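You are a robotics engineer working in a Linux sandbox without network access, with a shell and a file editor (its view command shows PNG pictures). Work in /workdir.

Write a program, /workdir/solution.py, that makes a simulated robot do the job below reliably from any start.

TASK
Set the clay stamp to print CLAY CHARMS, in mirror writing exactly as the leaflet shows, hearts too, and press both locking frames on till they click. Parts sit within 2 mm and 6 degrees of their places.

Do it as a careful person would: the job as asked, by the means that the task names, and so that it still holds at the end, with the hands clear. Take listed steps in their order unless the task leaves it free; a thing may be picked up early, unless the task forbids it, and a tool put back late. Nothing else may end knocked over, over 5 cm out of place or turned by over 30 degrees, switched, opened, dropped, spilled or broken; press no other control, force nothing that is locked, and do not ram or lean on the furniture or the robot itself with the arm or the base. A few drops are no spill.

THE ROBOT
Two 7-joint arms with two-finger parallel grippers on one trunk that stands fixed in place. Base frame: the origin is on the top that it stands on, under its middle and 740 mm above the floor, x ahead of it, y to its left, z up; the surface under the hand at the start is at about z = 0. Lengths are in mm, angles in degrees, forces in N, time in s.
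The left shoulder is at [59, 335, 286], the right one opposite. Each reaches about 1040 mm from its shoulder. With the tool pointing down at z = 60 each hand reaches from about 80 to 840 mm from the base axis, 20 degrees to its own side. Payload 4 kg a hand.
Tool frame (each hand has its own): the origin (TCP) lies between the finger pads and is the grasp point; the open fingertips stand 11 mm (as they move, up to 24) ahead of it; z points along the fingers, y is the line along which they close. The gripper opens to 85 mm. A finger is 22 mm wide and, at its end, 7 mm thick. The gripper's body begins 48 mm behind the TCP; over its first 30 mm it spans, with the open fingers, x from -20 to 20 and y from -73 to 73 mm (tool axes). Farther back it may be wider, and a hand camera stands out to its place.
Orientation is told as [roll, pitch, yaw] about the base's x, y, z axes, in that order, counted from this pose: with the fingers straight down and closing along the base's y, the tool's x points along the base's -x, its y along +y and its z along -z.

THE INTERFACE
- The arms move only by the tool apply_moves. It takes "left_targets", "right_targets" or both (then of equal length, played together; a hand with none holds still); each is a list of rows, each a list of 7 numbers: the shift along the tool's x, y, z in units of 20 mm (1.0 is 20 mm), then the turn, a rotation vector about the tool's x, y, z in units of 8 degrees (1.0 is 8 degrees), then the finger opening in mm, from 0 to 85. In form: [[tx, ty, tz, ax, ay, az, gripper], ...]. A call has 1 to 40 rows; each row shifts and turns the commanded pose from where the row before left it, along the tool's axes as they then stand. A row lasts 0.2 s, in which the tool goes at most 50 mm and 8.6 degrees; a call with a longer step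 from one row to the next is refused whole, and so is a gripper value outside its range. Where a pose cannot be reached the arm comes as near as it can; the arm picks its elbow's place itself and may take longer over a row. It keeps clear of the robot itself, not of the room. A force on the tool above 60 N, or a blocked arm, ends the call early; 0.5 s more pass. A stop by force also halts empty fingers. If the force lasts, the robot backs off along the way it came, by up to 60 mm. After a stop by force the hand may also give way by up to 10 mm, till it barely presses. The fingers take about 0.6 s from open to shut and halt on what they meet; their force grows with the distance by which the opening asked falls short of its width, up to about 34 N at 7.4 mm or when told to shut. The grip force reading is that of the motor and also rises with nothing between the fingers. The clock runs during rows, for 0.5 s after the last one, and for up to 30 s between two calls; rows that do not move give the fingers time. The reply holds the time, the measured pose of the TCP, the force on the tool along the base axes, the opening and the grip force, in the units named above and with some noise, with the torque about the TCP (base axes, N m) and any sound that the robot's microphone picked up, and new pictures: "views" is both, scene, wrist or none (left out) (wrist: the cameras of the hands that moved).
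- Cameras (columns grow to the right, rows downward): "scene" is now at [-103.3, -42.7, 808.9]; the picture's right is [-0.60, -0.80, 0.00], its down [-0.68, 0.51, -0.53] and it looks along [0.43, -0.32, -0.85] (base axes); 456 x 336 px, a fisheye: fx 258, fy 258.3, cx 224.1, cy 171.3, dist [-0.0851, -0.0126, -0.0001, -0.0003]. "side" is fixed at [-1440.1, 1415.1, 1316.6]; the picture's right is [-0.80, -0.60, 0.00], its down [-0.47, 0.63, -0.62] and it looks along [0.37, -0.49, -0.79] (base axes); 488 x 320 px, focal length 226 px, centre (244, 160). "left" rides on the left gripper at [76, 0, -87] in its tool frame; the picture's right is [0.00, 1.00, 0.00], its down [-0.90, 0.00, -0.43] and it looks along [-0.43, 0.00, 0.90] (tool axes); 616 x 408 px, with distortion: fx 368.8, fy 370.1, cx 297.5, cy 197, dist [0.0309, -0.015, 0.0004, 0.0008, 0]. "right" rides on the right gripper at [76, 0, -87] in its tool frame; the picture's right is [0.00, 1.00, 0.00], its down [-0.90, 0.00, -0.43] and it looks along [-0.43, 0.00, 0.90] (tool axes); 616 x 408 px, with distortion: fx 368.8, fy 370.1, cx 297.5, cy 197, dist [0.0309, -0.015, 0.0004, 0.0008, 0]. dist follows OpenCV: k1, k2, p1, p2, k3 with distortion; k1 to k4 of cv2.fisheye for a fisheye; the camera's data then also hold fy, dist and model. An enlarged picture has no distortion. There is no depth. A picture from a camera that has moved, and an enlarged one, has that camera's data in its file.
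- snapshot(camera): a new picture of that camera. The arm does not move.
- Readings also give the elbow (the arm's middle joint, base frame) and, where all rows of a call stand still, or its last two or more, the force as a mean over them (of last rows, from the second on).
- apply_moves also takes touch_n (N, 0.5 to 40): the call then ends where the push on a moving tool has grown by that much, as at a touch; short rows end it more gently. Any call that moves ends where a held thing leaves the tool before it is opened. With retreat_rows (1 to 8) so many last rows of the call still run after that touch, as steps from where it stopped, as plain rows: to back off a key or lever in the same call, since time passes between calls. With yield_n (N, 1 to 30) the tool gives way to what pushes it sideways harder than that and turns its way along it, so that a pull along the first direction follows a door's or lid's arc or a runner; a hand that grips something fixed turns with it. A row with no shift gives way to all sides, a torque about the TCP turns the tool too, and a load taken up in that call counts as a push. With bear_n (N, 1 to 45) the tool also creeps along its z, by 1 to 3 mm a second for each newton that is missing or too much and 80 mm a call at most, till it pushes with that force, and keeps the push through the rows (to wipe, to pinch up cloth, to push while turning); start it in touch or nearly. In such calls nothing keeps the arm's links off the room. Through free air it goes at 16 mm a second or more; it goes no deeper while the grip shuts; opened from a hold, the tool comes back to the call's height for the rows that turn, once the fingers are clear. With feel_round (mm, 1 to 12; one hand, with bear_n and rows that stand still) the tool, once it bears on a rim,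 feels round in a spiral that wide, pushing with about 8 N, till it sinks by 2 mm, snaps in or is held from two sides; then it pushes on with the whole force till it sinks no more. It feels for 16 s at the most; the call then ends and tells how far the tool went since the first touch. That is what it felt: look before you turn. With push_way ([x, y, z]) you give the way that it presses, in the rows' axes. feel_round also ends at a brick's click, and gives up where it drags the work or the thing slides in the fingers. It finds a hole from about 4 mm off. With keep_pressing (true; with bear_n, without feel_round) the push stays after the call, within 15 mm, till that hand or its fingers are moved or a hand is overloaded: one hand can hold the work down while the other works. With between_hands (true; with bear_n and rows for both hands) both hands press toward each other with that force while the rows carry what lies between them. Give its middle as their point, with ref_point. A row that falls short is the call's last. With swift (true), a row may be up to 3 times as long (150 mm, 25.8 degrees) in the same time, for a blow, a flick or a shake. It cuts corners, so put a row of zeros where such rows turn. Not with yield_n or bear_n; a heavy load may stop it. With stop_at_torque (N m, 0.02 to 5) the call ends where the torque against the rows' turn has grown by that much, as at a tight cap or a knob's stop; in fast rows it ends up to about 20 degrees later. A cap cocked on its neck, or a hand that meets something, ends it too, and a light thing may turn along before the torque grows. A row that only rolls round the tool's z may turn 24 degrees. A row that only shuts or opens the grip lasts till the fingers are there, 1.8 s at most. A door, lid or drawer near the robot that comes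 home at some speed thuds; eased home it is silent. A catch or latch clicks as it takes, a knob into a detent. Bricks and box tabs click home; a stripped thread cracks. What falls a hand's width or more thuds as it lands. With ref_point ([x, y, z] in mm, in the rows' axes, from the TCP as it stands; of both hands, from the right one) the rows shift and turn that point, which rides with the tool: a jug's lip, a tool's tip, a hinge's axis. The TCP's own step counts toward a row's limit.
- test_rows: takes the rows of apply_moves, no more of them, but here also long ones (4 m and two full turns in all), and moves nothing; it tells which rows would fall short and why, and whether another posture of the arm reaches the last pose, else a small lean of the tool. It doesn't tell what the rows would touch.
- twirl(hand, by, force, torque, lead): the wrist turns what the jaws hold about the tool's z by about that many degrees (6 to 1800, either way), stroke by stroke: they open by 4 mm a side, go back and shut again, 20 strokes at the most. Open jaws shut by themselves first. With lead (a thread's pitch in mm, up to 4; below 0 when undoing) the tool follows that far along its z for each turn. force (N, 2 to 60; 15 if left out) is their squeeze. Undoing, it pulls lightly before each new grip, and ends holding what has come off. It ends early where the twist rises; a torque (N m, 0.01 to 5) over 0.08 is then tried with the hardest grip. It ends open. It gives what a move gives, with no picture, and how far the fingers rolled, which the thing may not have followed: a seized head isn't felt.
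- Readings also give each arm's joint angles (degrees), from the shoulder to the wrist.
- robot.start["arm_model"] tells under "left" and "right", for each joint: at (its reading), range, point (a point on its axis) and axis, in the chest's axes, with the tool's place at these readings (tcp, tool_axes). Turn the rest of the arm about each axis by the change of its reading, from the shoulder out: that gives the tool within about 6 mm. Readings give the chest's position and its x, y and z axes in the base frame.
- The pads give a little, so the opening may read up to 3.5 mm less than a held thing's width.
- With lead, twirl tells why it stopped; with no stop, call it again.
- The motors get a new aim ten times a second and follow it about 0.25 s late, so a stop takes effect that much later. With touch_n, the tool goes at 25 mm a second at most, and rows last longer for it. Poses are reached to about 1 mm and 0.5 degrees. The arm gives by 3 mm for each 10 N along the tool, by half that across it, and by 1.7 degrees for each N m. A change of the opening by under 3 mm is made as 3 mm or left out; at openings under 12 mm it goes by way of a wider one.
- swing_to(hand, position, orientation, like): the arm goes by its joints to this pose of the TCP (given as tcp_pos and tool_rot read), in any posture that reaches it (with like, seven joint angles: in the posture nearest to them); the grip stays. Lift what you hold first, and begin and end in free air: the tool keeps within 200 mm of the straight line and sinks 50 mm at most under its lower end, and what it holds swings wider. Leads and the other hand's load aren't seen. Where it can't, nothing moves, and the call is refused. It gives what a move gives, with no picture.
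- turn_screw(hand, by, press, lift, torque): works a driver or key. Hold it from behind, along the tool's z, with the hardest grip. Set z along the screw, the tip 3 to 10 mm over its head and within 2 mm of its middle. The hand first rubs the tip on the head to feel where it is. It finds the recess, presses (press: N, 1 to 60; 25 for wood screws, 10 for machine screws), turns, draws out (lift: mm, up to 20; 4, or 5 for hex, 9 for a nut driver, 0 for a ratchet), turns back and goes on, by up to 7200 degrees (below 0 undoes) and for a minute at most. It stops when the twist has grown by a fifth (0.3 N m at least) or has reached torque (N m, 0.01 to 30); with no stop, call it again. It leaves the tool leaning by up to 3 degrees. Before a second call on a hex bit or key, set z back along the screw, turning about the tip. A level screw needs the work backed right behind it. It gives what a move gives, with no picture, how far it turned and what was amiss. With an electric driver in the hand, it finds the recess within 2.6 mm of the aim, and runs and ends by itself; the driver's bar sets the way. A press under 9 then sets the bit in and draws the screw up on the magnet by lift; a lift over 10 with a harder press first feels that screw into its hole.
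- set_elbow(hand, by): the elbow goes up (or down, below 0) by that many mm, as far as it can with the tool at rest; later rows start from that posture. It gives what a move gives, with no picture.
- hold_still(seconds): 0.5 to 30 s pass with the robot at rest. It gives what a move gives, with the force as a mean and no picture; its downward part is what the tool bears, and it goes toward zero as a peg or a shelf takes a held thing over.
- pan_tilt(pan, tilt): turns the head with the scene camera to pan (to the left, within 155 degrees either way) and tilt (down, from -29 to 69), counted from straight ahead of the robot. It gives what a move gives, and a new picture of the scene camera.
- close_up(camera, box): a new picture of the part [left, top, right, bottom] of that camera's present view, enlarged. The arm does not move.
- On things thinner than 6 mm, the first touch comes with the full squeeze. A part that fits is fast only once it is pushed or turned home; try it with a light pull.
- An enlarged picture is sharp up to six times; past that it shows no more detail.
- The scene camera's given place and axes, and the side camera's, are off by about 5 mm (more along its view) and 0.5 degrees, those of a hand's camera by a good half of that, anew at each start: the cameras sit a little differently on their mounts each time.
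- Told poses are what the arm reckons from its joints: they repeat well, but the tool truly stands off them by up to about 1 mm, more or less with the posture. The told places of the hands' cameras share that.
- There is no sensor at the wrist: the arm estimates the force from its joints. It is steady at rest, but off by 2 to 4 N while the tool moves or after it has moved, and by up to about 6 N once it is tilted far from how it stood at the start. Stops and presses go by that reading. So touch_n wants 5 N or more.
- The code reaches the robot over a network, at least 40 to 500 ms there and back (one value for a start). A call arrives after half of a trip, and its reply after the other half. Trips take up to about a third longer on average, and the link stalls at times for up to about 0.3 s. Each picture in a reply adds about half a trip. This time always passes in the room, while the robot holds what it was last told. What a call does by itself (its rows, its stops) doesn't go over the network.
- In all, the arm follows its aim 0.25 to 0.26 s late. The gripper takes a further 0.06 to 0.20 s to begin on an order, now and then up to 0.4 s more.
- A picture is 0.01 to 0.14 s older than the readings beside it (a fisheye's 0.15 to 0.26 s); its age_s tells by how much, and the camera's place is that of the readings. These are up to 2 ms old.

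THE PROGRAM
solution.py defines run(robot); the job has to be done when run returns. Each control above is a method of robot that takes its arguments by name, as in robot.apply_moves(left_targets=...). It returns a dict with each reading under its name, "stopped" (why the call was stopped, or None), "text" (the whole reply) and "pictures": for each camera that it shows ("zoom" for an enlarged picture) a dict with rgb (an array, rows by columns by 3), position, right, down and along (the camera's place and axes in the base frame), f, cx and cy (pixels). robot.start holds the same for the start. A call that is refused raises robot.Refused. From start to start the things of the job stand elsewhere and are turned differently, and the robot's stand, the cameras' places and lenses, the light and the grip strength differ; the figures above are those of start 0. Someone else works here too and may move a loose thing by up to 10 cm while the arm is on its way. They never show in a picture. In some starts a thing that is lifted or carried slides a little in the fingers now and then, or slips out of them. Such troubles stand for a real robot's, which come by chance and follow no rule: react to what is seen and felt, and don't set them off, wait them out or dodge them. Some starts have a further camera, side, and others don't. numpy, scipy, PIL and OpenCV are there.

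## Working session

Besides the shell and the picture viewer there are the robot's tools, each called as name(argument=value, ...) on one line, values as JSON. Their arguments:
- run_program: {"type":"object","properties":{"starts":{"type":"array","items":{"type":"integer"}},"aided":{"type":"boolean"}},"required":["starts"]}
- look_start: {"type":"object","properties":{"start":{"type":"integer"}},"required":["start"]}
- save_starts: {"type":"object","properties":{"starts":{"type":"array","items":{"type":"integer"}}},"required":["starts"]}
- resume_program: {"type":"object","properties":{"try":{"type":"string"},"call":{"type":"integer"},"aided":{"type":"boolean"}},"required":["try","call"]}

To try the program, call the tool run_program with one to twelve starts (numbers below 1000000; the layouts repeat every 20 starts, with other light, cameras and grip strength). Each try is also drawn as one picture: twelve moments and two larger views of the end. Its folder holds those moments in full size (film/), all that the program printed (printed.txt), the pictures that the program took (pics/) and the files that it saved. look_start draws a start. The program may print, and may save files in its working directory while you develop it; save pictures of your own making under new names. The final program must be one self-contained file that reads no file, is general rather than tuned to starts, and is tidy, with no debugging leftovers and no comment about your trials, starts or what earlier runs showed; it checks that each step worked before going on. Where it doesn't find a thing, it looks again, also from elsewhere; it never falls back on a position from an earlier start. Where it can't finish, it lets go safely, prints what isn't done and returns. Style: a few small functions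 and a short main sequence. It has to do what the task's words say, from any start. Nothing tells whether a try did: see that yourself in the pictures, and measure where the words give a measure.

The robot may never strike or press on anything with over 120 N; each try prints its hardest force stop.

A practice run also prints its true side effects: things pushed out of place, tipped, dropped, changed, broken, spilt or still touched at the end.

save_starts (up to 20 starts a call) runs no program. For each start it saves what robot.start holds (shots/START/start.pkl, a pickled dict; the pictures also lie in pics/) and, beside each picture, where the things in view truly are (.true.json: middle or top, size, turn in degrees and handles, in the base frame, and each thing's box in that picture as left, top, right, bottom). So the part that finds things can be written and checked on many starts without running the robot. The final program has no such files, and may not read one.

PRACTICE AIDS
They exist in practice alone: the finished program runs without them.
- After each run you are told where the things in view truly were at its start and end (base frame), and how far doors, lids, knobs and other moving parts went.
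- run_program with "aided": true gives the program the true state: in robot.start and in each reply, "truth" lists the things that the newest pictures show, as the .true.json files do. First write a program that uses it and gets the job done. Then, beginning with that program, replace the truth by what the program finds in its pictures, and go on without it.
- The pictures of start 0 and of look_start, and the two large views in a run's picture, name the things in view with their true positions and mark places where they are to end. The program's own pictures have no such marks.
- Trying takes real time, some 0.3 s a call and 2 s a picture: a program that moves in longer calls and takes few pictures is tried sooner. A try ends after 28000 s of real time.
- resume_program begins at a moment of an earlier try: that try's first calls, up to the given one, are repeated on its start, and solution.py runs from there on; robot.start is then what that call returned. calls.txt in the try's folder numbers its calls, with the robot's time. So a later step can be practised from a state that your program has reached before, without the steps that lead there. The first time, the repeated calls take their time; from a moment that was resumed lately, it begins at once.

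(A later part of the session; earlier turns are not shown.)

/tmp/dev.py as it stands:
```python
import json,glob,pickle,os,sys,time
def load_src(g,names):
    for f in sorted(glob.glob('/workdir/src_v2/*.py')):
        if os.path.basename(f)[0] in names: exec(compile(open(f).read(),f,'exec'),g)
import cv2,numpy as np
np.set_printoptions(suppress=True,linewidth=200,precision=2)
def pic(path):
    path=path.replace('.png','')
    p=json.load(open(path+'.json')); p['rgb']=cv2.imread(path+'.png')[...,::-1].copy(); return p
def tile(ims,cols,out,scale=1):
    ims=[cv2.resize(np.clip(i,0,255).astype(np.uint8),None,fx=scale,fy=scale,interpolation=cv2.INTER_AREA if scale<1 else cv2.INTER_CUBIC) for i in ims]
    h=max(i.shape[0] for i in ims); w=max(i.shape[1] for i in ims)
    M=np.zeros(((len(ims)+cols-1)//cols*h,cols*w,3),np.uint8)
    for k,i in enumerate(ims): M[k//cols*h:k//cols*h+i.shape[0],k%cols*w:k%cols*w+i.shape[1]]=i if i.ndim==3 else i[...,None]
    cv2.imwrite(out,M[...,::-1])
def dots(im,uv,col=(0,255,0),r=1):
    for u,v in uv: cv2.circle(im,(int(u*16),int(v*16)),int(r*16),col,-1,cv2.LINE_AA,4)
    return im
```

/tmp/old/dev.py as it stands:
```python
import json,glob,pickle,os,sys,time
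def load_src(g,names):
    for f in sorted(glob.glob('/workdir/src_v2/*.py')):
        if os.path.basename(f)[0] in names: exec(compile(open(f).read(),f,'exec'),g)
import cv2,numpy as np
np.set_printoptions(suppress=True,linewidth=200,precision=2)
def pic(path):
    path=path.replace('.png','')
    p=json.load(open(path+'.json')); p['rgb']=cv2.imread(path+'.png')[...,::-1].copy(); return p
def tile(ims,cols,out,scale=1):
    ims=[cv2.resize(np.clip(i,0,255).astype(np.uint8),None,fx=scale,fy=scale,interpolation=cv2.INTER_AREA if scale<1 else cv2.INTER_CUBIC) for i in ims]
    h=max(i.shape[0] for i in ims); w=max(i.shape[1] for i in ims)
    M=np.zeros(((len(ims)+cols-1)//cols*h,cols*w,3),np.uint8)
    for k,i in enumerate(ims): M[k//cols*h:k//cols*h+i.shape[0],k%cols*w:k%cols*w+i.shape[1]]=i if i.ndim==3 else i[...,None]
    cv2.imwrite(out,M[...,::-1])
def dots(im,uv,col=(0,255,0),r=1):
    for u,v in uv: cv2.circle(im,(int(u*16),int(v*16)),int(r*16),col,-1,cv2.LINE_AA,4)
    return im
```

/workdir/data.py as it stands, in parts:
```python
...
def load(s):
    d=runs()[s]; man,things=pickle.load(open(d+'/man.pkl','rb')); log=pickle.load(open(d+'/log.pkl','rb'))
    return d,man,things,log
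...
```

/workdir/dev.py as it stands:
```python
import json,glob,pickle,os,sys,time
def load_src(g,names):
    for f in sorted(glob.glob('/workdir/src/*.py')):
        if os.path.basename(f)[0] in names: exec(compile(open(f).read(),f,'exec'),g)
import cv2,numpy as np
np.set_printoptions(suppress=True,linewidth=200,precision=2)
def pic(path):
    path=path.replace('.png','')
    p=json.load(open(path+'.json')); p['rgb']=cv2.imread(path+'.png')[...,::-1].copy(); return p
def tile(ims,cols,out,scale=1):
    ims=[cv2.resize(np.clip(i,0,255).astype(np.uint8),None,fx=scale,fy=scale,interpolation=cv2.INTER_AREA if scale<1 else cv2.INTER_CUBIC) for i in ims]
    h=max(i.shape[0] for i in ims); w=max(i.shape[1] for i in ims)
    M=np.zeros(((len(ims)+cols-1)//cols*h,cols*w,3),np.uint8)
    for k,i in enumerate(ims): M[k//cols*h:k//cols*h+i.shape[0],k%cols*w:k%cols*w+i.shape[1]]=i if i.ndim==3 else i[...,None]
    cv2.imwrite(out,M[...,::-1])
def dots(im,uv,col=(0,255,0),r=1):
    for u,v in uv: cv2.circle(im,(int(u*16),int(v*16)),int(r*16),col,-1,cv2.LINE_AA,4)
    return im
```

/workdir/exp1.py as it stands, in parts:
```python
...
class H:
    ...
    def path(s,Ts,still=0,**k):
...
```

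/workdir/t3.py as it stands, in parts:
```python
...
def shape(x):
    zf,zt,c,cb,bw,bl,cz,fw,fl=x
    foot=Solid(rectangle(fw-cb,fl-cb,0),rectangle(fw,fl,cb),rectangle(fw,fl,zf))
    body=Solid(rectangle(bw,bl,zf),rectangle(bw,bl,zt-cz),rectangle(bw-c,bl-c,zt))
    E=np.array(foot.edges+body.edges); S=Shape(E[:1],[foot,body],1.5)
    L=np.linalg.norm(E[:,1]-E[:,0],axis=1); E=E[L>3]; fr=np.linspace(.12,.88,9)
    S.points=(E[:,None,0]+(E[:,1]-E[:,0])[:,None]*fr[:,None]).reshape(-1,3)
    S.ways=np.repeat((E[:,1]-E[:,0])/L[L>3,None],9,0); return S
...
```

run_program(starts=[100,101,102,103,104,105,106,107,108,109,110,111], aided=false)

```text
start 100: the program ran to its end; ended at 779 s after 500 calls; force stops 0; side effects: none; picture: runs/028_start100/film.png
truly, at the start (base frame, mm): steel stamp plate middle [470.0, -40.0, 22.0], turned -180.0 degrees; heart stamp middle [694.0, 41.0, 23.0], turned -82.0 degrees; letter c stamp middle [290.0, 147.0, 10.0], turned 149.0 degrees; letter l stamp middle [122.0, -9.0, 23.0], turned 156.0 degrees; letter a stamp middle [605.0, 52.0, 23.0], turned 2.0 degrees; letter y stamp middle [747.0, -132.0, 23.0], turned -66.0 degrees; heart stamp middle [365.0, 119.0, 23.0], turned -111.0 degrees; letter c stamp middle [201.0, -92.0, 23.0], turned 50.0 degrees; letter h stamp middle [839.0, 18.0, 23.0], turned -67.0 degrees; letter a stamp middle [646.0, -122.0, 23.0], turned -77.0 degrees; letter r stamp middle [168.0, 21.0, 23.0], turned 29.0 degrees; letter m stamp middle [683.0, -3.0, 23.0], turned 125.0 degrees; letter s stamp middle [183.0, 65.0, 23.0], turned -50.0 degrees; locking frame middle [470.0, -145.0, 14.0], turned -180.0 degrees; locking frame middle [491.0, 60.0, 14.0], turned -10.0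 degrees; stamp ware board middle [470.0, -30.0, 5.0], turned -180.0 degrees
truly, at the end (base frame, mm): steel stamp plate middle [470.0, -40.0, 22.0], turned -180.0 degrees; heart stamp middle [412.0, -66.0, 31.0], turned -180.0 degrees; letter c stamp middle [411.0, -14.0, 31.0], turned -180.0 degrees; letter a stamp middle [482.0, -66.0, 31.0], turned -180.0 degrees; letter y stamp middle [505.0, -66.0, 31.0], turned -180.0 degrees; heart stamp middle [529.0, -66.0, 31.0], turned -180.0 degrees; letter h stamp middle [435.0, -14.0, 31.0], turned 0.0 degrees; letter a stamp middle [458.0, -14.0, 31.0], turned -180.0 degrees; letter r stamp middle [482.0, -14.0, 31.0], turned -180.0 degrees; letter m stamp middle [505.0, -14.0, 31.0], turned -180.0 degrees; locking frame middle [470.0, -66.0, 32.0], turned -180.0 degrees; locking frame middle [470.0, -14.0, 32.0], turned 0.0 degrees; stamp ware board middle [470.0, -30.0, 5.0], turned -180.0 degrees; letter e stamp middle [690.0, -100.0, 23.0], turned 171.0 degrees; letter t stamp middle [250.0, -100.0, 23.0], turned -6.0 degrees
calls 501 pics 137 sim 779 real 1425

start 101: the program ran to its end; ended at 961 s after 541 calls; force stops 0; side effects: none; picture: runs/028_start101/film.png
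truly, at the start (base frame, mm): steel stamp plate middle [471.0, -43.0, 22.0], turned -180.0 degrees; heart stamp middle [692.0, 4.0, 23.0], turned 23.0 degrees; letter c stamp middle [350.0, 79.0, 23.0], turned -133.0 degrees; letter l stamp middle [293.0, 133.0, 18.0], turned -21.0 degrees; letter a stamp middle [658.0, -44.0, 23.0], turned 36.0 degrees; letter y stamp middle [739.0, -31.0, 23.0], turned -160.0 degrees; heart stamp middle [145.0, 53.0, 23.0], turned 145.0 degrees; letter c stamp middle [212.0, -147.0, 23.0], turned 115.0 degrees; letter h stamp middle [749.0, 18.0, 23.0], turned -159.0 degrees; letter a stamp middle [595.0, -92.0, 23.0], turned -36.0 degrees; letter m stamp middle [590.0, -23.0, 23.0], turned -9.0 degrees; letter s stamp middle [280.0, -163.0, 23.0], turned 111.0 degrees; locking frame middle [437.0, -177.0, 14.0], turned 165.0 degrees; locking frame middle [470.0, 67.0, 14.0], turned -180.0 degrees; stamp ware board middle [471.0, -33.0, 5.0], turned -180.0 degrees; letter e stamp middle [691.0, -102.0, 23.0], turned 171.0 degrees
truly, at the end (base frame, mm): steel stamp plate middle [471.0, -44.0, 22.0], turned -180.0 degrees; heart stamp middle [530.0, -70.0, 31.0], turned -179.0 degrees; letter c stamp middle [437.0, -70.0, 31.0], turned -180.0 degrees; letter a stamp middle [459.0, -18.0, 31.0], turned -180.0 degrees; letter y stamp middle [507.0, -69.0, 31.0], turned -180.0 degrees; letter c stamp middle [412.0, -18.0, 31.0], turned -179.0 degrees; letter h stamp middle [436.0, -18.0, 31.0], turned -180.0 degrees; letter a stamp middle [483.0, -70.0, 31.0], turned -179.0 degrees; letter r stamp middle [483.0, -18.0, 31.0], turned -180.0 degrees; letter m stamp middle [506.0, -17.0, 31.0], turned -180.0 degrees; locking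 frame middle [472.0, -70.0, 32.0], turned -180.0 degrees; locking frame middle [471.0, -18.0, 32.0], turned -180.0 degrees; stamp ware board middle [471.0, -33.0, 5.0], turned -180.0 degrees; letter e stamp middle [691.0, -102.0, 23.0], turned 171.0 degrees; letter t stamp middle [251.0, -104.0, 23.0], turned -6.0 degrees
Interrupted: stopped in row 4 (left hand): the held thing left the tool; the commanded pose is now the measured one
calls 542 pics 178 sim 961 real 1762

start 102: the program ran to its end; ended at 905 s after 480 calls; force stops 0; side effects: none; picture: runs/028_start102/film.png
truly, at the start (base frame, mm): steel stamp plate middle [470.0, -40.0, 22.0], turned -180.0 degrees; heart stamp middle [661.0, -7.0, 23.0], turned -103.0 degrees; letter c stamp middle [135.0, -46.0, 23.0], turned -8.0 degrees; letter l stamp middle [294.0, -179.0, 23.0], turned 30.0 degrees; letter a stamp middle [598.0, -5.0, 23.0], turned 151.0 degrees; letter y stamp middle [744.0, -149.0, 23.0], turned 167.0 degrees; heart stamp middle [270.0, 83.0, 23.0], turned -94.0 degrees; letter c stamp middle [230.0, -38.0, 23.0], turned 145.0 degrees; letter h stamp middle [805.0, 16.0, 23.0], turned -18.0 degrees; letter a stamp middle [639.0, -60.0, 23.0], turned 16.0 degrees; letter r stamp middle [186.0, -145.0, 23.0], turned 18.0 degrees; letter m stamp middle [586.0, -53.0, 23.0], turned 77.0 degrees; letter s stamp middle [401.0, -123.0, 23.0], turned -79.0 degrees; locking frame middle [535.0, -184.0, 13.0], turned 158.0 degrees; locking frame middle [470.0, 70.0, 14.0], turned -180.0 degrees; letter t stamp middle [250.0, -100.0, 23.0], turned -6.0 degrees
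truly, at the end (base frame, mm): steel stamp plate middle [472.0, -40.0, 22.0], turned -180.0 degrees; heart stamp middle [531.0, -66.0, 31.0], turned -180.0 degrees; letter c stamp middle [413.0, -14.0, 31.0], turned -180.0 degrees; letter a stamp middle [484.0, -66.0, 31.0], turned 180.0 degrees; letter h stamp middle [437.0, -14.0, 31.0], turned 0.0 degrees; letter a stamp middle [460.0, -14.0, 31.0], turned -180.0 degrees; letter r stamp middle [484.0, -14.0, 31.0], turned 180.0 degrees; letter m stamp middle [507.0, -14.0, 31.0], turned -180.0 degrees; letter s stamp middle [531.0, -14.0, 31.0], turned 0.0 degrees; locking frame middle [472.0, -66.0, 32.0], turned 180.0 degrees; locking frame middle [472.0, -14.0, 32.0], turned -180.0 degrees; stamp ware board middle [471.0, -30.0, 5.0], turned -180.0 degrees; letter e stamp middle [691.0, -100.0, 23.0], turned 171.0 degrees; letter t stamp middle [251.0, -100.0, 23.0], turned -6.0 degrees
calls 481 pics 142 sim 905 real 1673

start 103: the program ran to its end; ended at 936 s after 475 calls; force stops 0; side effects: none; picture: runs/028_start103/film.png
truly, at the start (base frame, mm): steel stamp plate middle [520.0, -40.0, 22.0], turned -180.0 degrees; heart stamp middle [734.0, 18.0, 23.0], turned 167.0 degrees; letter c stamp middle [241.0, -74.0, 23.0], turned 136.0 degrees; letter l stamp middle [200.0, 22.0, 23.0], turned -52.0 degrees; letter a stamp middle [638.0, -7.0, 23.0], turned -67.0 degrees; letter y stamp middle [659.0, -164.0, 23.0], turned -80.0 degrees; heart stamp middle [339.0, -89.0, 23.0], turned 148.0 degrees; letter c stamp middle [160.0, 73.0, 23.0], turned 39.0 degrees; letter h stamp middle [894.0, 37.0, 23.0], turned 87.0 degrees; letter a stamp middle [695.0, -88.0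, 23.0], turned 75.0 degrees; letter r stamp middle [350.0, -37.0, 23.0], turned 75.0 degrees; letter m stamp middle [712.0, 61.0, 23.0], turned 38.0 degrees; letter s stamp middle [465.0, 119.0, 23.0], turned -25.0 degrees; locking frame middle [462.0, -155.0, 14.0], turned 8.0 degrees; locking frame middle [520.0, 70.0, 14.0], turned -180.0 degrees; letter t stamp middle [300.0, -100.0, 23.0], turned -6.0 degrees
truly, at the end (base frame, mm): steel stamp plate middle [521.0, -40.0, 22.0], turned -180.0 degrees; heart stamp middle [462.0, -66.0, 31.0], turned 179.0 degrees; letter y stamp middle [556.0, -66.0, 31.0], turned -180.0 degrees; heart stamp middle [579.0, -66.0, 31.0], turned 180.0 degrees; letter c stamp middle [462.0, -14.0, 31.0], turned -180.0 degrees; letter h stamp middle [485.0, -14.0, 31.0], turned -180.0 degrees; letter a stamp middle [509.0, -14.0, 31.0], turned -180.0 degrees; letter r stamp middle [532.0, -14.0, 31.0], turned -180.0 degrees; letter m stamp middle [556.0, -14.0, 31.0], turned -179.0 degrees; letter s stamp middle [579.0, -14.0, 31.0], turned 0.0 degrees; locking frame middle [521.0, -66.0, 32.0], turned 0.0 degrees; locking frame middle [521.0, -14.0, 32.0], turned -180.0 degrees; stamp ware board middle [520.0, -30.0, 5.0], turned -180.0 degrees; letter t stamp middle [300.0, -100.0, 23.0], turned -6.0 degrees; letter e stamp middle [740.0, -100.0, 23.0], turned 171.0 degrees
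calls 476 pics 134 sim 936 real 1558

start 104: the program ran to its end; ended at 842 s after 482 calls; force stops 0; side effects: none; picture: runs/028_start104/film.png
truly, at the start (base frame, mm): steel stamp plate middle [470.0, -40.0, 22.0], turned 180.0 degrees; heart stamp middle [690.0, 22.0, 23.0], turned -164.0 degrees; letter c stamp middle [300.0, -95.0, 23.0], turned 38.0 degrees; letter l stamp middle [128.0, 75.0, 23.0], turned -122.0 degrees; letter a stamp middle [667.0, -52.0, 23.0], turned 115.0 degrees; letter y stamp middle [773.0, -171.0, 23.0], turned 4.0 degrees; heart stamp middle [170.0, -105.0, 23.0], turned -134.0 degrees; letter c stamp middle [129.0, -35.0, 23.0], turned -138.0 degrees; letter h stamp middle [772.0, 51.0, 23.0], turned -160.0 degrees; letter a stamp middle [616.0, -75.0, 23.0], turned 0.0 degrees; letter r stamp middle [308.0, 81.0, 23.0], turned -144.0 degrees; letter m stamp middle [652.0, 9.0, 23.0], turned -174.0 degrees; letter s stamp middle [330.0, 31.0, 23.0], turned -147.0 degrees; locking frame middle [475.0, -189.0, 13.0], turned 156.0 degrees; locking frame middle [470.0, 70.0, 14.0], turned -180.0 degrees; stamp ware board middle [470.0, -30.0, 5.0], turned 180.0 degrees
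truly, at the end (base frame, mm): steel stamp plate middle [470.0, -40.0, 22.0], turned -180.0 degrees; heart stamp middle [529.0, -66.0, 31.0], turned -180.0 degrees; letter a stamp middle [458.0, -15.0, 31.0], turned 180.0 degrees; letter c stamp middle [411.0, -14.0, 31.0], turned 180.0 degrees; letter h stamp middle [435.0, -14.0, 31.0], turned -179.0 degrees; letter a stamp middle [482.0, -66.0, 31.0], turned -179.0 degrees; letter r stamp middle [482.0, -14.0, 31.0], turned -180.0 degrees; letter m stamp middle [505.0, -14.0, 31.0], turned -180.0 degrees; letter s stamp middle [529.0, -14.0, 31.0], turned -180.0 degrees; locking frame middle [470.0, -66.0, 32.0], turned 180.0 degrees; locking frame middle [470.0, -14.0, 32.0], turned 180.0 degrees; stamp ware board middle [470.0, -30.0, 5.0], turned -180.0 degrees; letter t stamp middle [250.0, -100.0, 23.0], turned -6.0 degrees; letter e stamp middle [690.0, -100.0, 23.0], turned 171.0 degrees
Interrupted: stopped in row 7 (left hand): the held thing left the tool; the commanded pose is now the measured one
calls 483 pics 143 sim 842 real 1592

start 105: the program ran to its end; ended at 810 s after 472 calls; force stops 0; side effects: none; picture: runs/028_start105/film.png
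truly, at the start (base frame, mm): steel stamp plate middle [473.0, -36.0, 22.0], turned -179.0 degrees; heart stamp middle [678.0, 15.0, 23.0], turned 124.0 degrees; letter c stamp middle [297.0, -157.0, 23.0], turned 60.0 degrees; letter l stamp middle [184.0, 42.0, 23.0], turned -104.0 degrees; letter a stamp middle [623.0, -2.0, 23.0], turned 105.0 degrees; letter y stamp middle [811.0, -89.0, 23.0], turned 45.0 degrees; heart stamp middle [188.0, -27.0, 23.0], turned 148.0 degrees; letter c stamp middle [184.0, -122.0, 23.0], turned 70.0 degrees; letter h stamp middle [814.0, 50.0, 23.0], turned 27.0 degrees; letter a stamp middle [660.0, -44.0, 23.0], turned -38.0 degrees; letter r stamp middle [451.0, 122.0, 23.0], turned -128.0 degrees; letter m stamp middle [676.0, 74.0, 23.0], turned 140.0 degrees; letter s stamp middle [279.0, 116.0, 23.0], turned 22.0 degrees; locking frame middle [440.0, -185.0, 13.0], turned 53.0 degrees; locking frame middle [471.0, 74.0, 14.0], turned -179.0 degrees; letter t stamp middle [255.0, -101.0, 23.0], turned -5.0 degrees
truly, at the end (base frame, mm): steel stamp plate middle [475.0, -36.0, 22.0], turned -179.0 degrees; heart stamp middle [534.0, -61.0, 31.0], turned -180.0 degrees; letter c stamp middle [440.0, -63.0, 31.0], turned -179.0 degrees; letter a stamp middle [487.0, -62.0, 31.0], turned -179.0 degrees; letter y stamp middle [510.0, -62.0, 31.0], turned -179.0 degrees; letter c stamp middle [415.0, -12.0, 31.0], turned -179.0 degrees; letter h stamp middle [439.0, -11.0, 31.0], turned 1.0 degrees; letter a stamp middle [462.0, -11.0, 31.0], turned -179.0 degrees; letter r stamp middle [486.0, -10.0, 31.0], turned -179.0 degrees; letter m stamp middle [509.0, -10.0, 31.0], turned -179.0 degrees; letter s stamp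 middle [533.0, -9.0, 31.0], turned 1.0 degrees; locking frame middle [475.0, -62.0, 32.0], turned 1.0 degrees; locking frame middle [474.0, -10.0, 32.0], turned -179.0 degrees; stamp ware board middle [474.0, -26.0, 5.0], turned -179.0 degrees; letter e stamp middle [695.0, -91.0, 23.0], turned 172.0 degrees; letter t stamp middle [255.0, -101.0, 23.0], turned -5.0 degrees
calls 473 pics 135 sim 810 real 1514

start 106: the program ran to its end; ended at 714 s after 436 calls; force stops 0; side effects: none; picture: runs/028_start106/film.png
truly, at the start (base frame, mm): steel stamp plate middle [470.0, -40.0, 22.0], turned -180.0 degrees; heart stamp middle [668.0, -1.0, 23.0], turned -174.0 degrees; letter c stamp middle [314.0, -112.0, 23.0], turned 13.0 degrees; letter l stamp middle [200.0, -133.0, 23.0], turned -65.0 degrees; letter a stamp middle [594.0, 29.0, 23.0], turned -28.0 degrees; letter y stamp middle [806.0, -102.0, 23.0], turned -106.0 degrees; heart stamp middle [274.0, -51.0, 23.0], turned -78.0 degrees; letter c stamp middle [349.0, 54.0, 23.0], turned 136.0 degrees; letter h stamp middle [755.0, 40.0, 23.0], turned -180.0 degrees; letter a stamp middle [593.0, -95.0, 23.0], turned 66.0 degrees; letter r stamp middle [171.0, -75.0, 23.0], turned 69.0 degrees; letter m stamp middle [678.0, 69.0, 23.0], turned -50.0 degrees; letter s stamp middle [353.0, -133.0, 23.0], turned -16.0 degrees; locking frame middle [470.0, -145.0, 14.0], turned -180.0 degrees; locking frame middle [470.0, 70.0, 14.0], turned -180.0 degrees; stamp ware board middle [470.0, -30.0, 5.0], turned -180.0 degrees
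truly, at the end (base frame, mm): steel stamp plate middle [471.0, -41.0, 22.0], turned 180.0 degrees; heart stamp middle [413.0, -66.0, 31.0], turned 180.0 degrees; letter c stamp middle [413.0, -14.0, 31.0], turned 180.0 degrees; letter a stamp middle [460.0, -14.0, 31.0], turned -179.0 degrees; letter h stamp middle [436.0, -14.0, 31.0], turned 179.0 degrees; letter a stamp middle [483.0, -67.0, 31.0], turned 180.0 degrees; letter r stamp middle [483.0, -15.0, 31.0], turned 180.0 degrees; letter m stamp middle [507.0, -15.0, 31.0], turned -179.0 degrees; locking frame middle [471.0, -67.0, 32.0], turned 180.0 degrees; locking frame middle [471.0, -15.0, 32.0], turned -180.0 degrees; stamp ware board middle [471.0, -30.0, 5.0], turned -180.0 degrees; letter e stamp middle [691.0, -100.0, 23.0], turned 171.0 degrees; letter t stamp middle [251.0, -100.0, 23.0], turned -6.0 degrees
calls 437 pics 132 sim 714 real 1393

start 107: the program ran to its end; ended at 627 s after 443 calls; force stops 0; side effects: none; picture: runs/028_start107/film.png
truly, at the start (base frame, mm): steel stamp plate middle [470.0, -40.0, 22.0], turned -180.0 degrees; heart stamp middle [611.0, -45.0, 23.0], turned -32.0 degrees; letter c stamp middle [358.0, 135.0, 18.0], turned -166.0 degrees; letter l stamp middle [351.0, -44.0, 23.0], turned -165.0 degrees; letter a stamp middle [691.0, 36.0, 23.0], turned -164.0 degrees; letter y stamp middle [626.0, -171.0, 23.0], turned -57.0 degrees; heart stamp middle [141.0, -85.0, 23.0], turned -113.0 degrees; letter c stamp middle [192.0, -38.0, 23.0], turned -65.0 degrees; letter h stamp middle [790.0, 31.0, 23.0], turned 60.0 degrees; letter a stamp middle [652.0, -66.0, 23.0], turned 18.0 degrees; letter r stamp middle [261.0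, 42.0, 23.0], turned 157.0 degrees; letter m stamp middle [690.0, -12.0, 23.0], turned -132.0 degrees; letter s stamp middle [241.0, -43.0, 23.0], turned -39.0 degrees; locking frame middle [470.0, -145.0, 14.0], turned -180.0 degrees; locking frame middle [470.0, 70.0, 14.0], turned -180.0 degrees; stamp ware board middle [470.0, -30.0, 5.0], turned -180.0 degrees
truly, at the end (base frame, mm): steel stamp plate middle [470.0, -40.0, 22.0], turned 180.0 degrees; heart stamp middle [529.0, -66.0, 31.0], turned 180.0 degrees; letter c stamp middle [411.0, -14.0, 31.0], turned 180.0 degrees; letter l stamp middle [458.0, -66.0, 31.0], turned 180.0 degrees; letter a stamp middle [458.0, -14.0, 31.0], turned -180.0 degrees; letter y stamp middle [505.0, -66.0, 31.0], turned 180.0 degrees; letter h stamp middle [435.0, -14.0, 31.0], turned 0.0 degrees; letter a stamp middle [482.0, -66.0, 31.0], turned 180.0 degrees; letter r stamp middle [482.0, -14.0, 31.0], turned -180.0 degrees; letter m stamp middle [505.0, -14.0, 31.0], turned -180.0 degrees; locking frame middle [470.0, -66.0, 32.0], turned 180.0 degrees; locking frame middle [470.0, -14.0, 32.0], turned 180.0 degrees; stamp ware board middle [470.0, -30.0, 5.0], turned -180.0 degrees
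calls 444 pics 134 sim 627 real 1177

start 108: the program ran to its end; ended at 804 s after 449 calls; force stops 0; side effects: none; picture: runs/028_start108/film.png
truly, at the start (base frame, mm): steel stamp plate middle [468.0, -27.0, 22.0], turned -6.0 degrees; heart stamp middle [686.0, 72.0, 23.0], turned -19.0 degrees; letter c stamp middle [133.0, -17.0, 23.0], turned -173.0 degrees; letter l stamp middle [242.0, -43.0, 23.0], turned -132.0 degrees; letter a stamp middle [581.0, -122.0, 23.0], turned -102.0 degrees; letter y stamp middle [798.0, -47.0, 23.0], turned -151.0 degrees; heart stamp middle [318.0, 56.0, 23.0], turned -134.0 degrees; letter c stamp middle [341.0, -126.0, 23.0], turned 124.0 degrees; letter h stamp middle [791.0, 92.0, 23.0], turned 18.0 degrees; letter a stamp middle [625.0, -100.0, 23.0], turned -173.0 degrees; letter m stamp middle [665.0, -19.0, 23.0], turned 123.0 degrees; locking frame middle [535.0, -168.0, 14.0], turned -178.0 degrees; locking frame middle [470.0, 70.0, 14.0], turned -180.0 degrees; stamp ware board middle [470.0, -30.0, 5.0], turned 180.0 degrees; letter t stamp middle [250.0, -100.0, 23.0], turned -6.0 degrees; letter e stamp middle [690.0, -100.0, 23.0], turned 171.0 degrees
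truly, at the end (base frame, mm): steel stamp plate middle [469.0, -28.0, 22.0], turned -6.0 degrees; heart stamp middle [408.0, -48.0, 31.0], turned 174.0 degrees; letter c stamp middle [414.0, 5.0, 31.0], turned 174.0 degrees; letter a stamp middle [478.0, -55.0, 31.0], turned 174.0 degrees; letter y stamp middle [501.0, -58.0, 31.0], turned 173.0 degrees; letter c stamp middle [432.0, -50.0, 31.0], turned 174.0 degrees; letter h stamp middle [437.0, 2.0, 31.0], turned -6.0 degrees; letter a stamp middle [461.0, -1.0, 31.0], turned 174.0 degrees; letter r stamp middle [484.0, -3.0, 31.0], turned 174.0 degrees; letter m stamp middle [507.0, -6.0, 31.0], turned 173.0 degrees; locking frame middle [466.0, -54.0, 32.0], turned 174.0 degrees; locking frame middle [472.0, -2.0, 32.0], turned 174.0 degrees; stamp ware board middle [471.0, -30.0, 5.0], turned 180.0 degrees
calls 450 pics 135 sim 804 real 1529

start 109: the program ran to its end; ended at 758 s after 487 calls; force stops 0; side effects: none; picture: runs/028_start109/film.png
truly, at the start (base frame, mm): steel stamp plate middle [470.0, -40.0, 22.0], turned -180.0 degrees; heart stamp middle [632.0, -128.0, 23.0], turned -33.0 degrees; letter c stamp middle [144.0, -48.0, 23.0], turned 104.0 degrees; letter l stamp middle [254.0, -168.0, 23.0], turned -19.0 degrees; letter a stamp middle [693.0, 44.0, 23.0], turned 17.0 degrees; letter y stamp middle [730.0, -126.0, 23.0], turned 152.0 degrees; heart stamp middle [304.0, -94.0, 23.0], turned 146.0 degrees; letter c stamp middle [238.0, 81.0, 23.0], turned 48.0 degrees; letter h stamp middle [796.0, 25.0, 23.0], turned 61.0 degrees; letter a stamp middle [588.0, -4.0, 23.0], turned -4.0 degrees; letter r stamp middle [334.0, 108.0, 23.0], turned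 -119.0 degrees; letter m stamp middle [636.0, 73.0, 23.0], turned 116.0 degrees; letter s stamp middle [92.0, 45.0, 23.0], turned 127.0 degrees; locking frame middle [429.0, -138.0, 14.0], turned 0.0 degrees; locking frame middle [470.0, 70.0, 14.0], turned -180.0 degrees; stamp ware board middle [470.0, -30.0, 5.0], turned -180.0 degrees
truly, at the end (base frame, mm): steel stamp plate middle [470.0, -40.0, 22.0], turned -180.0 degrees; heart stamp middle [411.0, -66.0, 31.0], turned 180.0 degrees; letter c stamp middle [412.0, -14.0, 31.0], turned 180.0 degrees; letter a stamp middle [458.0, -14.0, 31.0], turned 180.0 degrees; letter y stamp middle [505.0, -66.0, 31.0], turned -180.0 degrees; letter h stamp middle [435.0, -14.0, 31.0], turned 0.0 degrees; letter a stamp middle [482.0, -66.0, 31.0], turned -180.0 degrees; letter r stamp middle [482.0, -14.0, 31.0], turned 180.0 degrees; letter m stamp middle [505.0, -14.0, 31.0], turned 180.0 degrees; locking frame middle [470.0, -66.0, 32.0], turned 0.0 degrees; locking frame middle [470.0, -14.0, 32.0], turned -180.0 degrees; stamp ware board middle [470.0, -30.0, 5.0], turned -180.0 degrees; letter t stamp middle [250.0, -100.0, 23.0], turned -6.0 degrees; letter e stamp middle [690.0, -100.0, 23.0], turned 171.0 degrees
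Interrupted: the load slipped out
calls 488 pics 144 sim 758 real 1407

start 110: the program ran to its end; ended at 819 s after 496 calls; force stops 0; side effects: none; picture: runs/028_start110/film.png
truly, at the start (base frame, mm): steel stamp plate middle [470.0, -40.0, 22.0], turned -180.0 degrees; heart stamp middle [687.0, -2.0, 23.0], turned 80.0 degrees; letter c stamp middle [199.0, -133.0, 23.0], turned -17.0 degrees; letter l stamp middle [344.0, 55.0, 23.0], turned -78.0 degrees; letter a stamp middle [657.0, 41.0, 23.0], turned -2.0 degrees; letter y stamp middle [793.0, -146.0, 23.0], turned -135.0 degrees; heart stamp middle [250.0, -145.0, 23.0], turned 139.0 degrees; letter c stamp middle [154.0, 16.0, 23.0], turned -39.0 degrees; letter h stamp middle [733.0, 30.0, 23.0], turned -137.0 degrees; letter a stamp middle [590.0, -71.0, 23.0], turned 90.0 degrees; letter r stamp middle [177.0, -89.0, 23.0], turned -137.0 degrees; letter m stamp middle [613.0, -115.0, 23.0], turned -165.0 degrees; letter s stamp middle [236.0, 16.0, 23.0], turned 115.0 degrees; locking frame middle [482.0, -157.0, 14.0], turned -13.0 degrees; locking frame middle [470.0, 70.0, 14.0], turned -180.0 degrees; stamp ware board middle [470.0, -30.0, 5.0], turned 180.0 degrees
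truly, at the end (base frame, mm): steel stamp plate middle [471.0, -41.0, 22.0], turned -180.0 degrees; heart stamp middle [412.0, -67.0, 31.0], turned -180.0 degrees; letter l stamp middle [459.0, -67.0, 31.0], turned -180.0 degrees; letter a stamp middle [459.0, -15.0, 31.0], turned 180.0 degrees; letter y stamp middle [506.0, -67.0, 31.0], turned -180.0 degrees; heart stamp middle [529.0, -67.0, 31.0], turned -180.0 degrees; letter c stamp middle [412.0, -15.0, 31.0], turned 180.0 degrees; letter h stamp middle [436.0, -15.0, 31.0], turned 0.0 degrees; letter a stamp middle [482.0, -67.0, 31.0], turned -180.0 degrees; letter r stamp middle [482.0, -15.0, 31.0], turned 180.0 degrees; letter m stamp middle [506.0, -15.0, 31.0], turned -180.0 degrees; locking frame middle [471.0, -67.0, 32.0], turned 0.0 degrees; locking frame middle [471.0, -15.0, 32.0], turned -180.0 degrees; stamp ware board middle [470.0, -30.0, 5.0], turned -180.0 degrees; letter e stamp middle [690.0, -100.0, 23.0], turned 171.0 degrees; letter t stamp middle [250.0, -100.0, 23.0], turned -6.0 degrees
Interrupted: a stamp is not where it was
calls 497 pics 142 sim 819 real 1533

start 111: the program ran to its end; ended at 912 s after 466 calls; force stops 0; side effects: none; picture: runs/028_start111/film.png
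truly, at the start (base frame, mm): steel stamp plate middle [470.0, -40.0, 22.0], turned -180.0 degrees; heart stamp middle [684.0, 46.0, 23.0], turned -123.0 degrees; letter c stamp middle [203.0, -77.0, 23.0], turned -162.0 degrees; letter l stamp middle [148.0, -34.0, 23.0], turned 153.0 degrees; letter a stamp middle [597.0, -96.0, 23.0], turned 47.0 degrees; letter y stamp middle [655.0, -165.0, 23.0], turned 118.0 degrees; heart stamp middle [283.0, -167.0, 23.0], turned 73.0 degrees; letter c stamp middle [289.0, 80.0, 23.0], turned -159.0 degrees; letter h stamp middle [740.0, 19.0, 23.0], turned -3.0 degrees; letter a stamp middle [687.0, -31.0, 23.0], turned 112.0 degrees; letter r stamp middle [133.0, -86.0, 23.0], turned -37.0 degrees; letter m stamp middle [613.0, 78.0, 23.0], turned 173.0 degrees; letter s stamp middle [461.0, 117.0, 23.0], turned 10.0 degrees; locking frame middle [456.0, -179.0, 14.0], turned -166.0 degrees; locking frame middle [470.0, 70.0, 14.0], turned -180.0 degrees; stamp ware board middle [470.0, -30.0, 5.0], turned -180.0 degrees
truly, at the end (base frame, mm): steel stamp plate middle [471.0, -41.0, 22.0], turned -180.0 degrees; heart stamp middle [412.0, -67.0, 31.0], turned -180.0 degrees; letter c stamp middle [412.0, -15.0, 31.0], turned -180.0 degrees; letter a stamp middle [482.0, -66.0, 31.0], turned 180.0 degrees; letter y stamp middle [506.0, -67.0, 31.0], turned -179.0 degrees; letter h stamp middle [435.0, -15.0, 31.0], turned 0.0 degrees; letter a stamp middle [459.0, -14.0, 31.0], turned -180.0 degrees; letter r stamp middle [482.0, -15.0, 31.0], turned 180.0 degrees; letter m stamp middle [506.0, -14.0, 31.0], turned 180.0 degrees; letter s stamp middle [529.0, -15.0, 31.0], turned 0.0 degrees; locking frame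 middle [471.0, -67.0, 32.0], turned -180.0 degrees; locking frame middle [471.0, -15.0, 32.0], turned -180.0 degrees; stamp ware board middle [470.0, -30.0, 5.0], turned -180.0 degrees; letter e stamp middle [690.0, -100.0, 23.0], turned 171.0 degrees; letter t stamp middle [250.0, -100.0, 23.0], turned -6.0 degrees
Interrupted: the grip missed
calls 467 pics 141 sim 912 real 1612
```

```bash
cd /workdir && export OMP_NUM_THREADS=1 && cat > ends.py <<'E'
# usage: ends.py NNN -> o.png with the last whole-view picture of each run
from dev import *
ims=[]
for d in sorted(glob.glob('runs/%s_start*'%sys.argv[1])):
    files=sorted(glob.glob(d+'/pics/*_zoom.json'),key=lambda f:int(os.path.basename(f).split('_')[0]))
    fs=[json.load(open(f))['f'] for f in files[-30:]]
    f=[f for f,x in zip(files[-30:],fs) if x<min(fs)*1.05][-1]
    im=cv2.imread(f.replace('.json','.png'))[...,::-1]; h,w=im.shape[:2]
    im=cv2.resize(im[int(h*.08):int(h*.8),int(w*.12):int(w*.88)],(480,300),interpolation=cv2.INTER_AREA).copy()
    cv2.putText(im,d.split('start')[1],(5,22),0,0.8,(255,0,0),2); ims.append(im)
tile(ims,3,'o.png')
E
python ends.py 028 && for s in 101 104 109 110 111; do echo == $s; grep -B3 -A1 "TROUBLE" runs/028_start$s/detail.txt | cut -c1-170; done
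```

```text
== 101
#449 p127 829s plan_frame 1 (471.8 66.7 9.3 h0.5 t0.8) direct=True cost 0.1 open 44 lean 1 -> (472.1 -17.9 27.3 h0.4 t0.0)
#453 p127 837s take True width 31.9 force [0.5, -0.7, 0.1]
#454 p127 839s    stopped: stopped in row 4 (left hand): the held thing left the tool; the commanded pose is now the  [-0.1, 0.3, -0.2]
#454 p127 839s TROUBLE in look_at_plate stopped in row 4 (left hand): the held thing left the tool; the commanded pose is now the measured one
#464 p131 852s fit_plate [ 0.8 -1.1 -0.3 -0.2] q0.62
== 104
#50 p26 116s plan_stamp (0, 0) * direct=True cost 0.0 open 31 lean 0 -> (528.5 -66.5 17.0 h179.9 t0.0)
#54 p26 124s take True width 18.9 force [-3.2, 2.9, -2.6]
#56 p26 128s    stopped: stopped in row 7 (left hand): the held thing left the tool; the commanded pose is now the  [-1.7, -0.4, -0.9]
#56 p26 128s TROUBLE in look_at_plate stopped in row 7 (left hand): the held thing left the tool; the commanded pose is now the measured one
#65 p30 140s fit_plate [-0.5  0.5  0.1  0.3] q0.75
== 109
#210 p57 348s plan_stamp (1, 0) None direct=False cost 0.1 open 32 lean 0 -> (320.0 -10.0 9.0 h120.0 t0.0)
#215 p57 362s take True width 19.9 force [-1.5, 0.0, -0.1]
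#221 p57 371s    stopped: stopped in row 4 (left hand): the held thing left the tool; the commanded pose is now the  [-1.8, 0.6, 0.4]
#221 p57 371s TROUBLE in lower the load slipped out
#231 p61 385s fit_plate [ 0.1 -0.5 -0.1  0.3] q0.73
== 110
#50 p23 88s survey plate (469.9 -40.4 9.0 h180.0 t0.0) stamps C(154,16) C(199,-133) T(250,-100) R(177,-89) *(250,-145) S(236,16) L(344,55) M(613,-115) A(590,-71) Y(793,-1
#50 p23 88s plan_stamp (0, 0) * direct=True cost 0.3 open 31 lean 0 -> (528.7 -66.4 17.0 h180.0 t0.0)
#55 p25 109s examine 2 None q0.05
#55 p25 109s TROUBLE in set_stamp a stamp is not where it was
#65 p29 132s fit_plate [-0.1 -0.5 -0.   0.1] q0.91
== 111
#188 p49 416s plan_stamp (0, 5) * direct=True cost 0.3 open 31 lean 0 -> (412.2 -66.4 17.2 h179.9 t0.0)
#192 p51 422s examine 2 ('*', '(684.4 46.2 9.0 h-123.3 t0.0)') q0.86
#192 p51 422s plan_stamp (0, 5) * direct=True cost 0.2 open 31 lean 0 -> (412.2 -66.4 17.2 h179.9 t0.0)
#196 p51 432s TROUBLE in take the grip missed
#206 p55 447s fit_plate [ 0.7 -0.6 -0.2  0.2] q0.70
```

View /workdir/o.png

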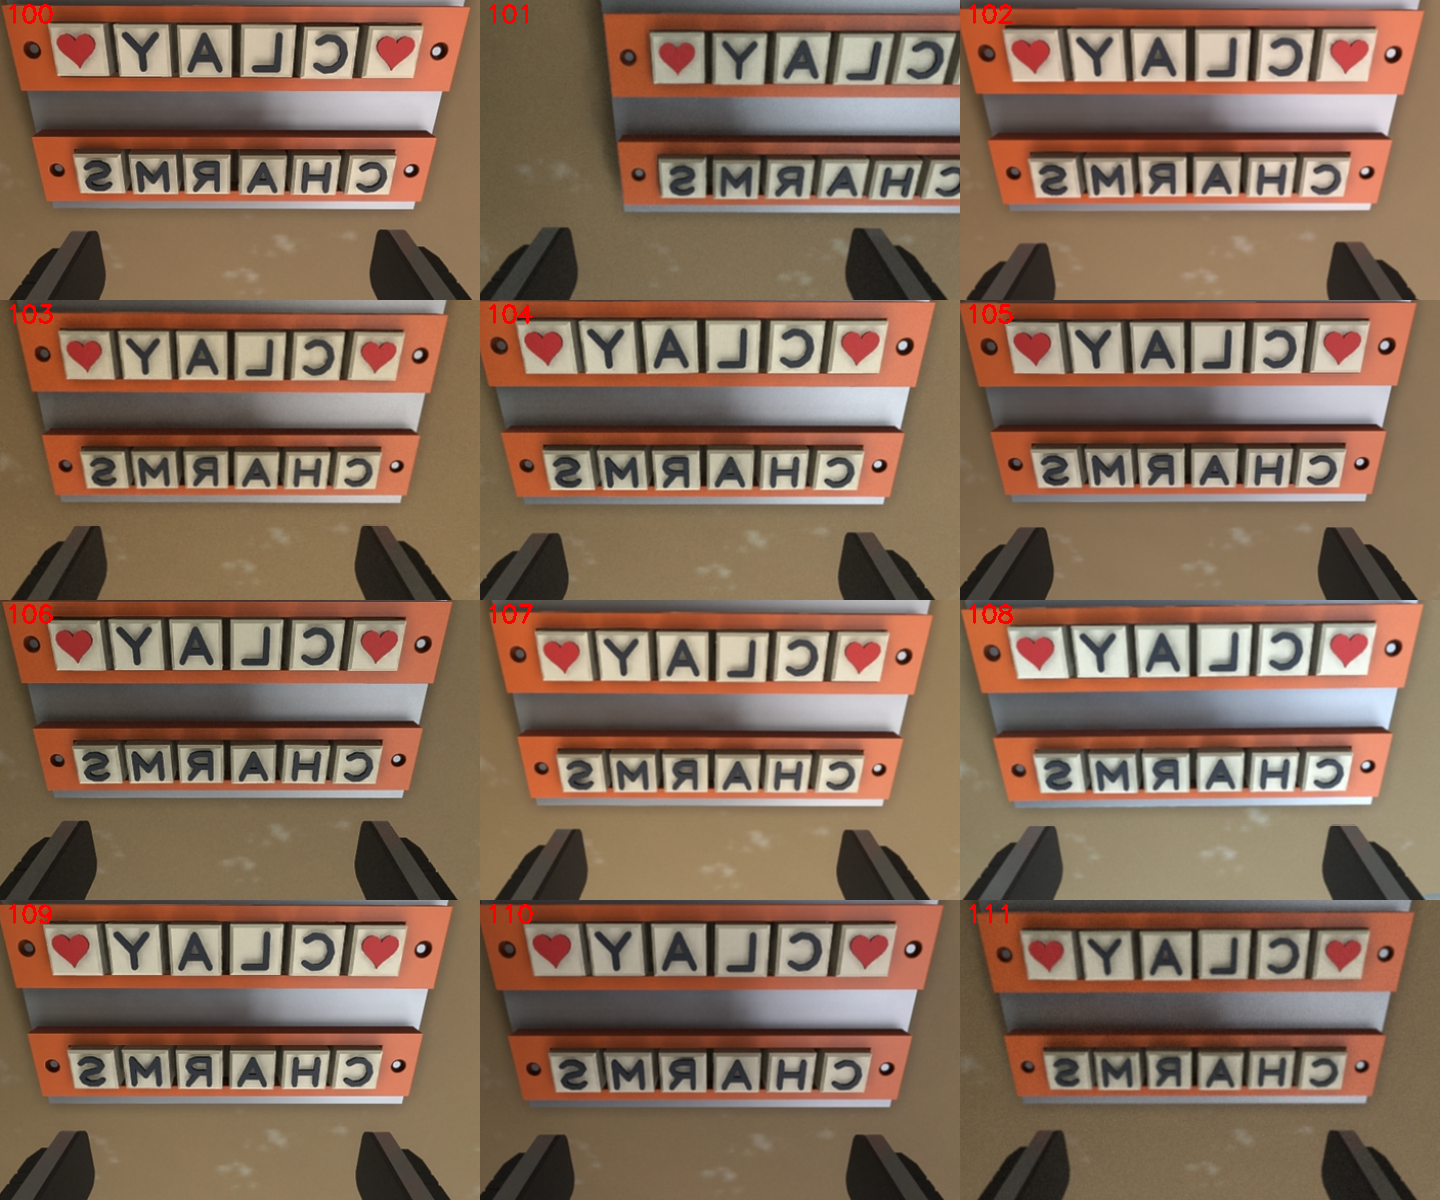

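```bash
cd /workdir && grep -n -A14 "plan_stamp (1, 0)" runs/028_start109/detail.txt | grep -v fit_plate | head -36 | cut -c1-190; echo; grep -A9 "TROUBLE" runs/028_start101/detail.txt | cut -c1-260
```

```text
79:#201 p55 331s plan_stamp (1, 0) S direct=False cost 0.3 open 32 lean 0 -> (320.0 -10.0 9.0 h-60.0 t0.0)
80-#210 p57 348s examine 2 (None, '(91.6 45.9 9.0 h126.7 t0.0)') q0.89
81:#210 p57 348s plan_stamp (1, 0) None direct=False cost 0.1 open 32 lean 0 -> (320.0 -10.0 9.0 h120.0 t0.0)
82-#215 p57 362s take True width 19.9 force [-1.5, 0.0, -0.1]
83-#221 p57 371s    stopped: stopped in row 4 (left hand): the held thing left the tool; the commanded pose is now the  [-1.8, 0.6, 0.4]
84-#221 p57 371s TROUBLE in lower the load slipped out
86-#232 p62 385s examine 1 None q0.44
87-#233 p63 385s examine 1 None q0.39
88-#235 p64 409s examine 1 ('S', '(320.2 -9.0 9.0 h119.6 t0.0)') q0.80
89-#238 p65 414s examine 1 None q0.45
90-#238 p65 414s survey plate (469.1 -38.6 9.0 h-179.9 t0.0) stamps T(249,-99) C(143,-47) R(334,110) M(636,74) A(692,46) E(689,-98) H(796,27) S(320,-9) frames ['(469.3 71.2 8.9 h0.0 t0.6)', 
91:#238 p65 414s plan_stamp (1, 0) S direct=True cost 0.2 open 31 lean 0 -> (527.8 -12.5 17.0 h-179.9 t0.0)
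92-#243 p67 430s examine 2 ('S', '(320.1 -9.9 9.0 h-60.4 t0.0)') q0.90
93:#243 p67 430s plan_stamp (1, 0) S direct=True cost 0.1 open 31 lean 0 -> (527.8 -12.5 17.0 h0.1 t0.0)
94-#247 p67 437s take True width 19.2 force [-0.9, 0.1, 0.5]
96-#252 p69 443s measure_load [ 0.7  0.1 -0.1 -0.  -0.4 -0.4] q0.85
98-#254 p69 448s lower True off [-0.3 -0.2  0.6  0.2 -0.2  0.1] force [0.7, 0.7, 2.0]
99-#259 p70 452s seated True q0.89
100-#259 p70 452s plan_stamp (1, 1) M direct=True cost 0.3 open 31 lean 0 -> (505.0 -13.3 16.8 h180.0 t0.0)
101-#264 p72 459s examine 2 ('M', '(635.3 73.7 9.0 h116.0 t0.0)') q0.89
102-#264 p72 459s plan_stamp (1, 1) M direct=True cost 0.2 open 31 lean 0 -> (505.0 -13.3 16.8 h180.0 t0.0)
103-#268 p72 466s take True width 19.2 force [-0.7, 0.0, -0.8]
105-#274 p74 473s measure_load [-0.   0.4 -0.7  0.2  0.6 -0.6] q0.87
107-#276 p74 478s lower True off [-0.3  0.3 -0.1 -0.1  0.2 -0.1] force [0.9, 0.6, 1.6]

#454 p127 839s TROUBLE in look_at_plate stopped in row 4 (left hand): the held thing left the tool; the commanded pose is now the measured one
#464 p131 852s fit_plate [ 0.8 -1.1 -0.3 -0.2] q0.62
#465 p132 852s examine 1 None q0.44
#466 p133 852s examine 1 None q0.44
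#467 p134 852s examine 1 None q0.32
#470 p135 883s examine 1 None q0.54
#470 p135 883s survey plate (471.5 -42.8 9.0 h-179.8 t0.0) stamps T(250,-104) E(691,-102) frames ['(470.0 67.5 8.9 h0.9 t0.4)'] leaflet [ 646. -212.]
#473 p136 896s fit_plate [-0.7  0.7  0.1  0.1] q0.82
#474 p137 896s seated True q0.82
#475 p138 896s seated True q0.84
```

```bash
cd /workdir && grep -c "seated False" runs/028*/detail.txt | tr '\n' ' '; echo; grep -h "seated False" runs/028*/detail.txt; echo; for k in seated measure_load fit_plate examine_frame "examine 2" "examine 1 (" "examine 1 None"; do echo -n "$k: "; grep -h "$k" runs/028*/detail.txt | grep -o "q[0-9.]*$" | tr -d q | sort -n | awk '{a[NR]=$1} END{print NR, "min",a[1],a[2],a[3],"p10",a[int(NR/10)+1],"med",a[int(NR/2)+1],"max",a[NR-2],a[NR-1],a[NR]}'; done; grep -h " press " runs/028*/detail.txt | cut -c1-120 | awk '{print $5}' | sort | uniq -c; grep -h "lower False" runs/028*/detail.txt; grep -h "REFUSED\|short:" runs/028*/detail.txt | head
```

```text
runs/028_start100/detail.txt:0 runs/028_start101/detail.txt:12 runs/028_start102/detail.txt:0 runs/028_start103/detail.txt:0 runs/028_start104/detail.txt:0 runs/028_start105/detail.txt:0 runs/028_start106/detail.txt:0 runs/028_start107/detail.txt:0 runs/028_start108/detail.txt:0 runs/028_start109/detail.txt:0 runs/028_start110/detail.txt:0 runs/028_start111/detail.txt:0 
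#514 p154 947s seated False q0.40
#515 p155 947s seated False q0.59
#516 p156 947s seated False q0.43
#517 p157 947s seated False q0.36
#518 p158 947s seated False q0.53
#519 p159 947s seated False q0.49
#520 p160 947s seated False q0.53
#521 p161 947s seated False q0.46
#522 p162 947s seated False q0.48
#523 p163 947s seated False q0.36
#524 p164 947s seated False q0.55
#525 p165 947s seated False q0.62

seated: 600 min 0.36 0.36 0.40 p10 0.78 med 0.84 max 0.91 0.92 0.92
measure_load: 170 min 0.61 0.70 0.71 p10 0.75 med 0.84 max 0.96 0.96 0.97
fit_plate: 393 min 0.48 0.49 0.50 p10 0.67 med 0.78 max 0.99 0.99 0.99
examine_frame: 25 min 0.76 0.79 0.79 p10 0.79 med 0.84 max 0.89 0.89 0.91
examine 2: 175 min 0.05 0.79 0.80 p10 0.83 med 0.86 max 0.92 0.92 0.92
examine 1 (: 172 min 0.65 0.69 0.69 p10 0.77 med 0.82 max 0.90 0.91 0.93
examine 1 None: 45 min 0.12 0.15 0.16 p10 0.27 med 0.43 max 0.54 0.54 0.54
     24 (32,)
     80 (8,)
#72 p34 213s lower False off [ 0.7  0.1  7.9  1.8  0.9 -0. ] force [0.1, -0.7, 1.2]
#141 p39 296s lower False off [3.6 0.4 5.3 0.8 0.9 0. ] force [1.4, -2.2, 0.8]
```

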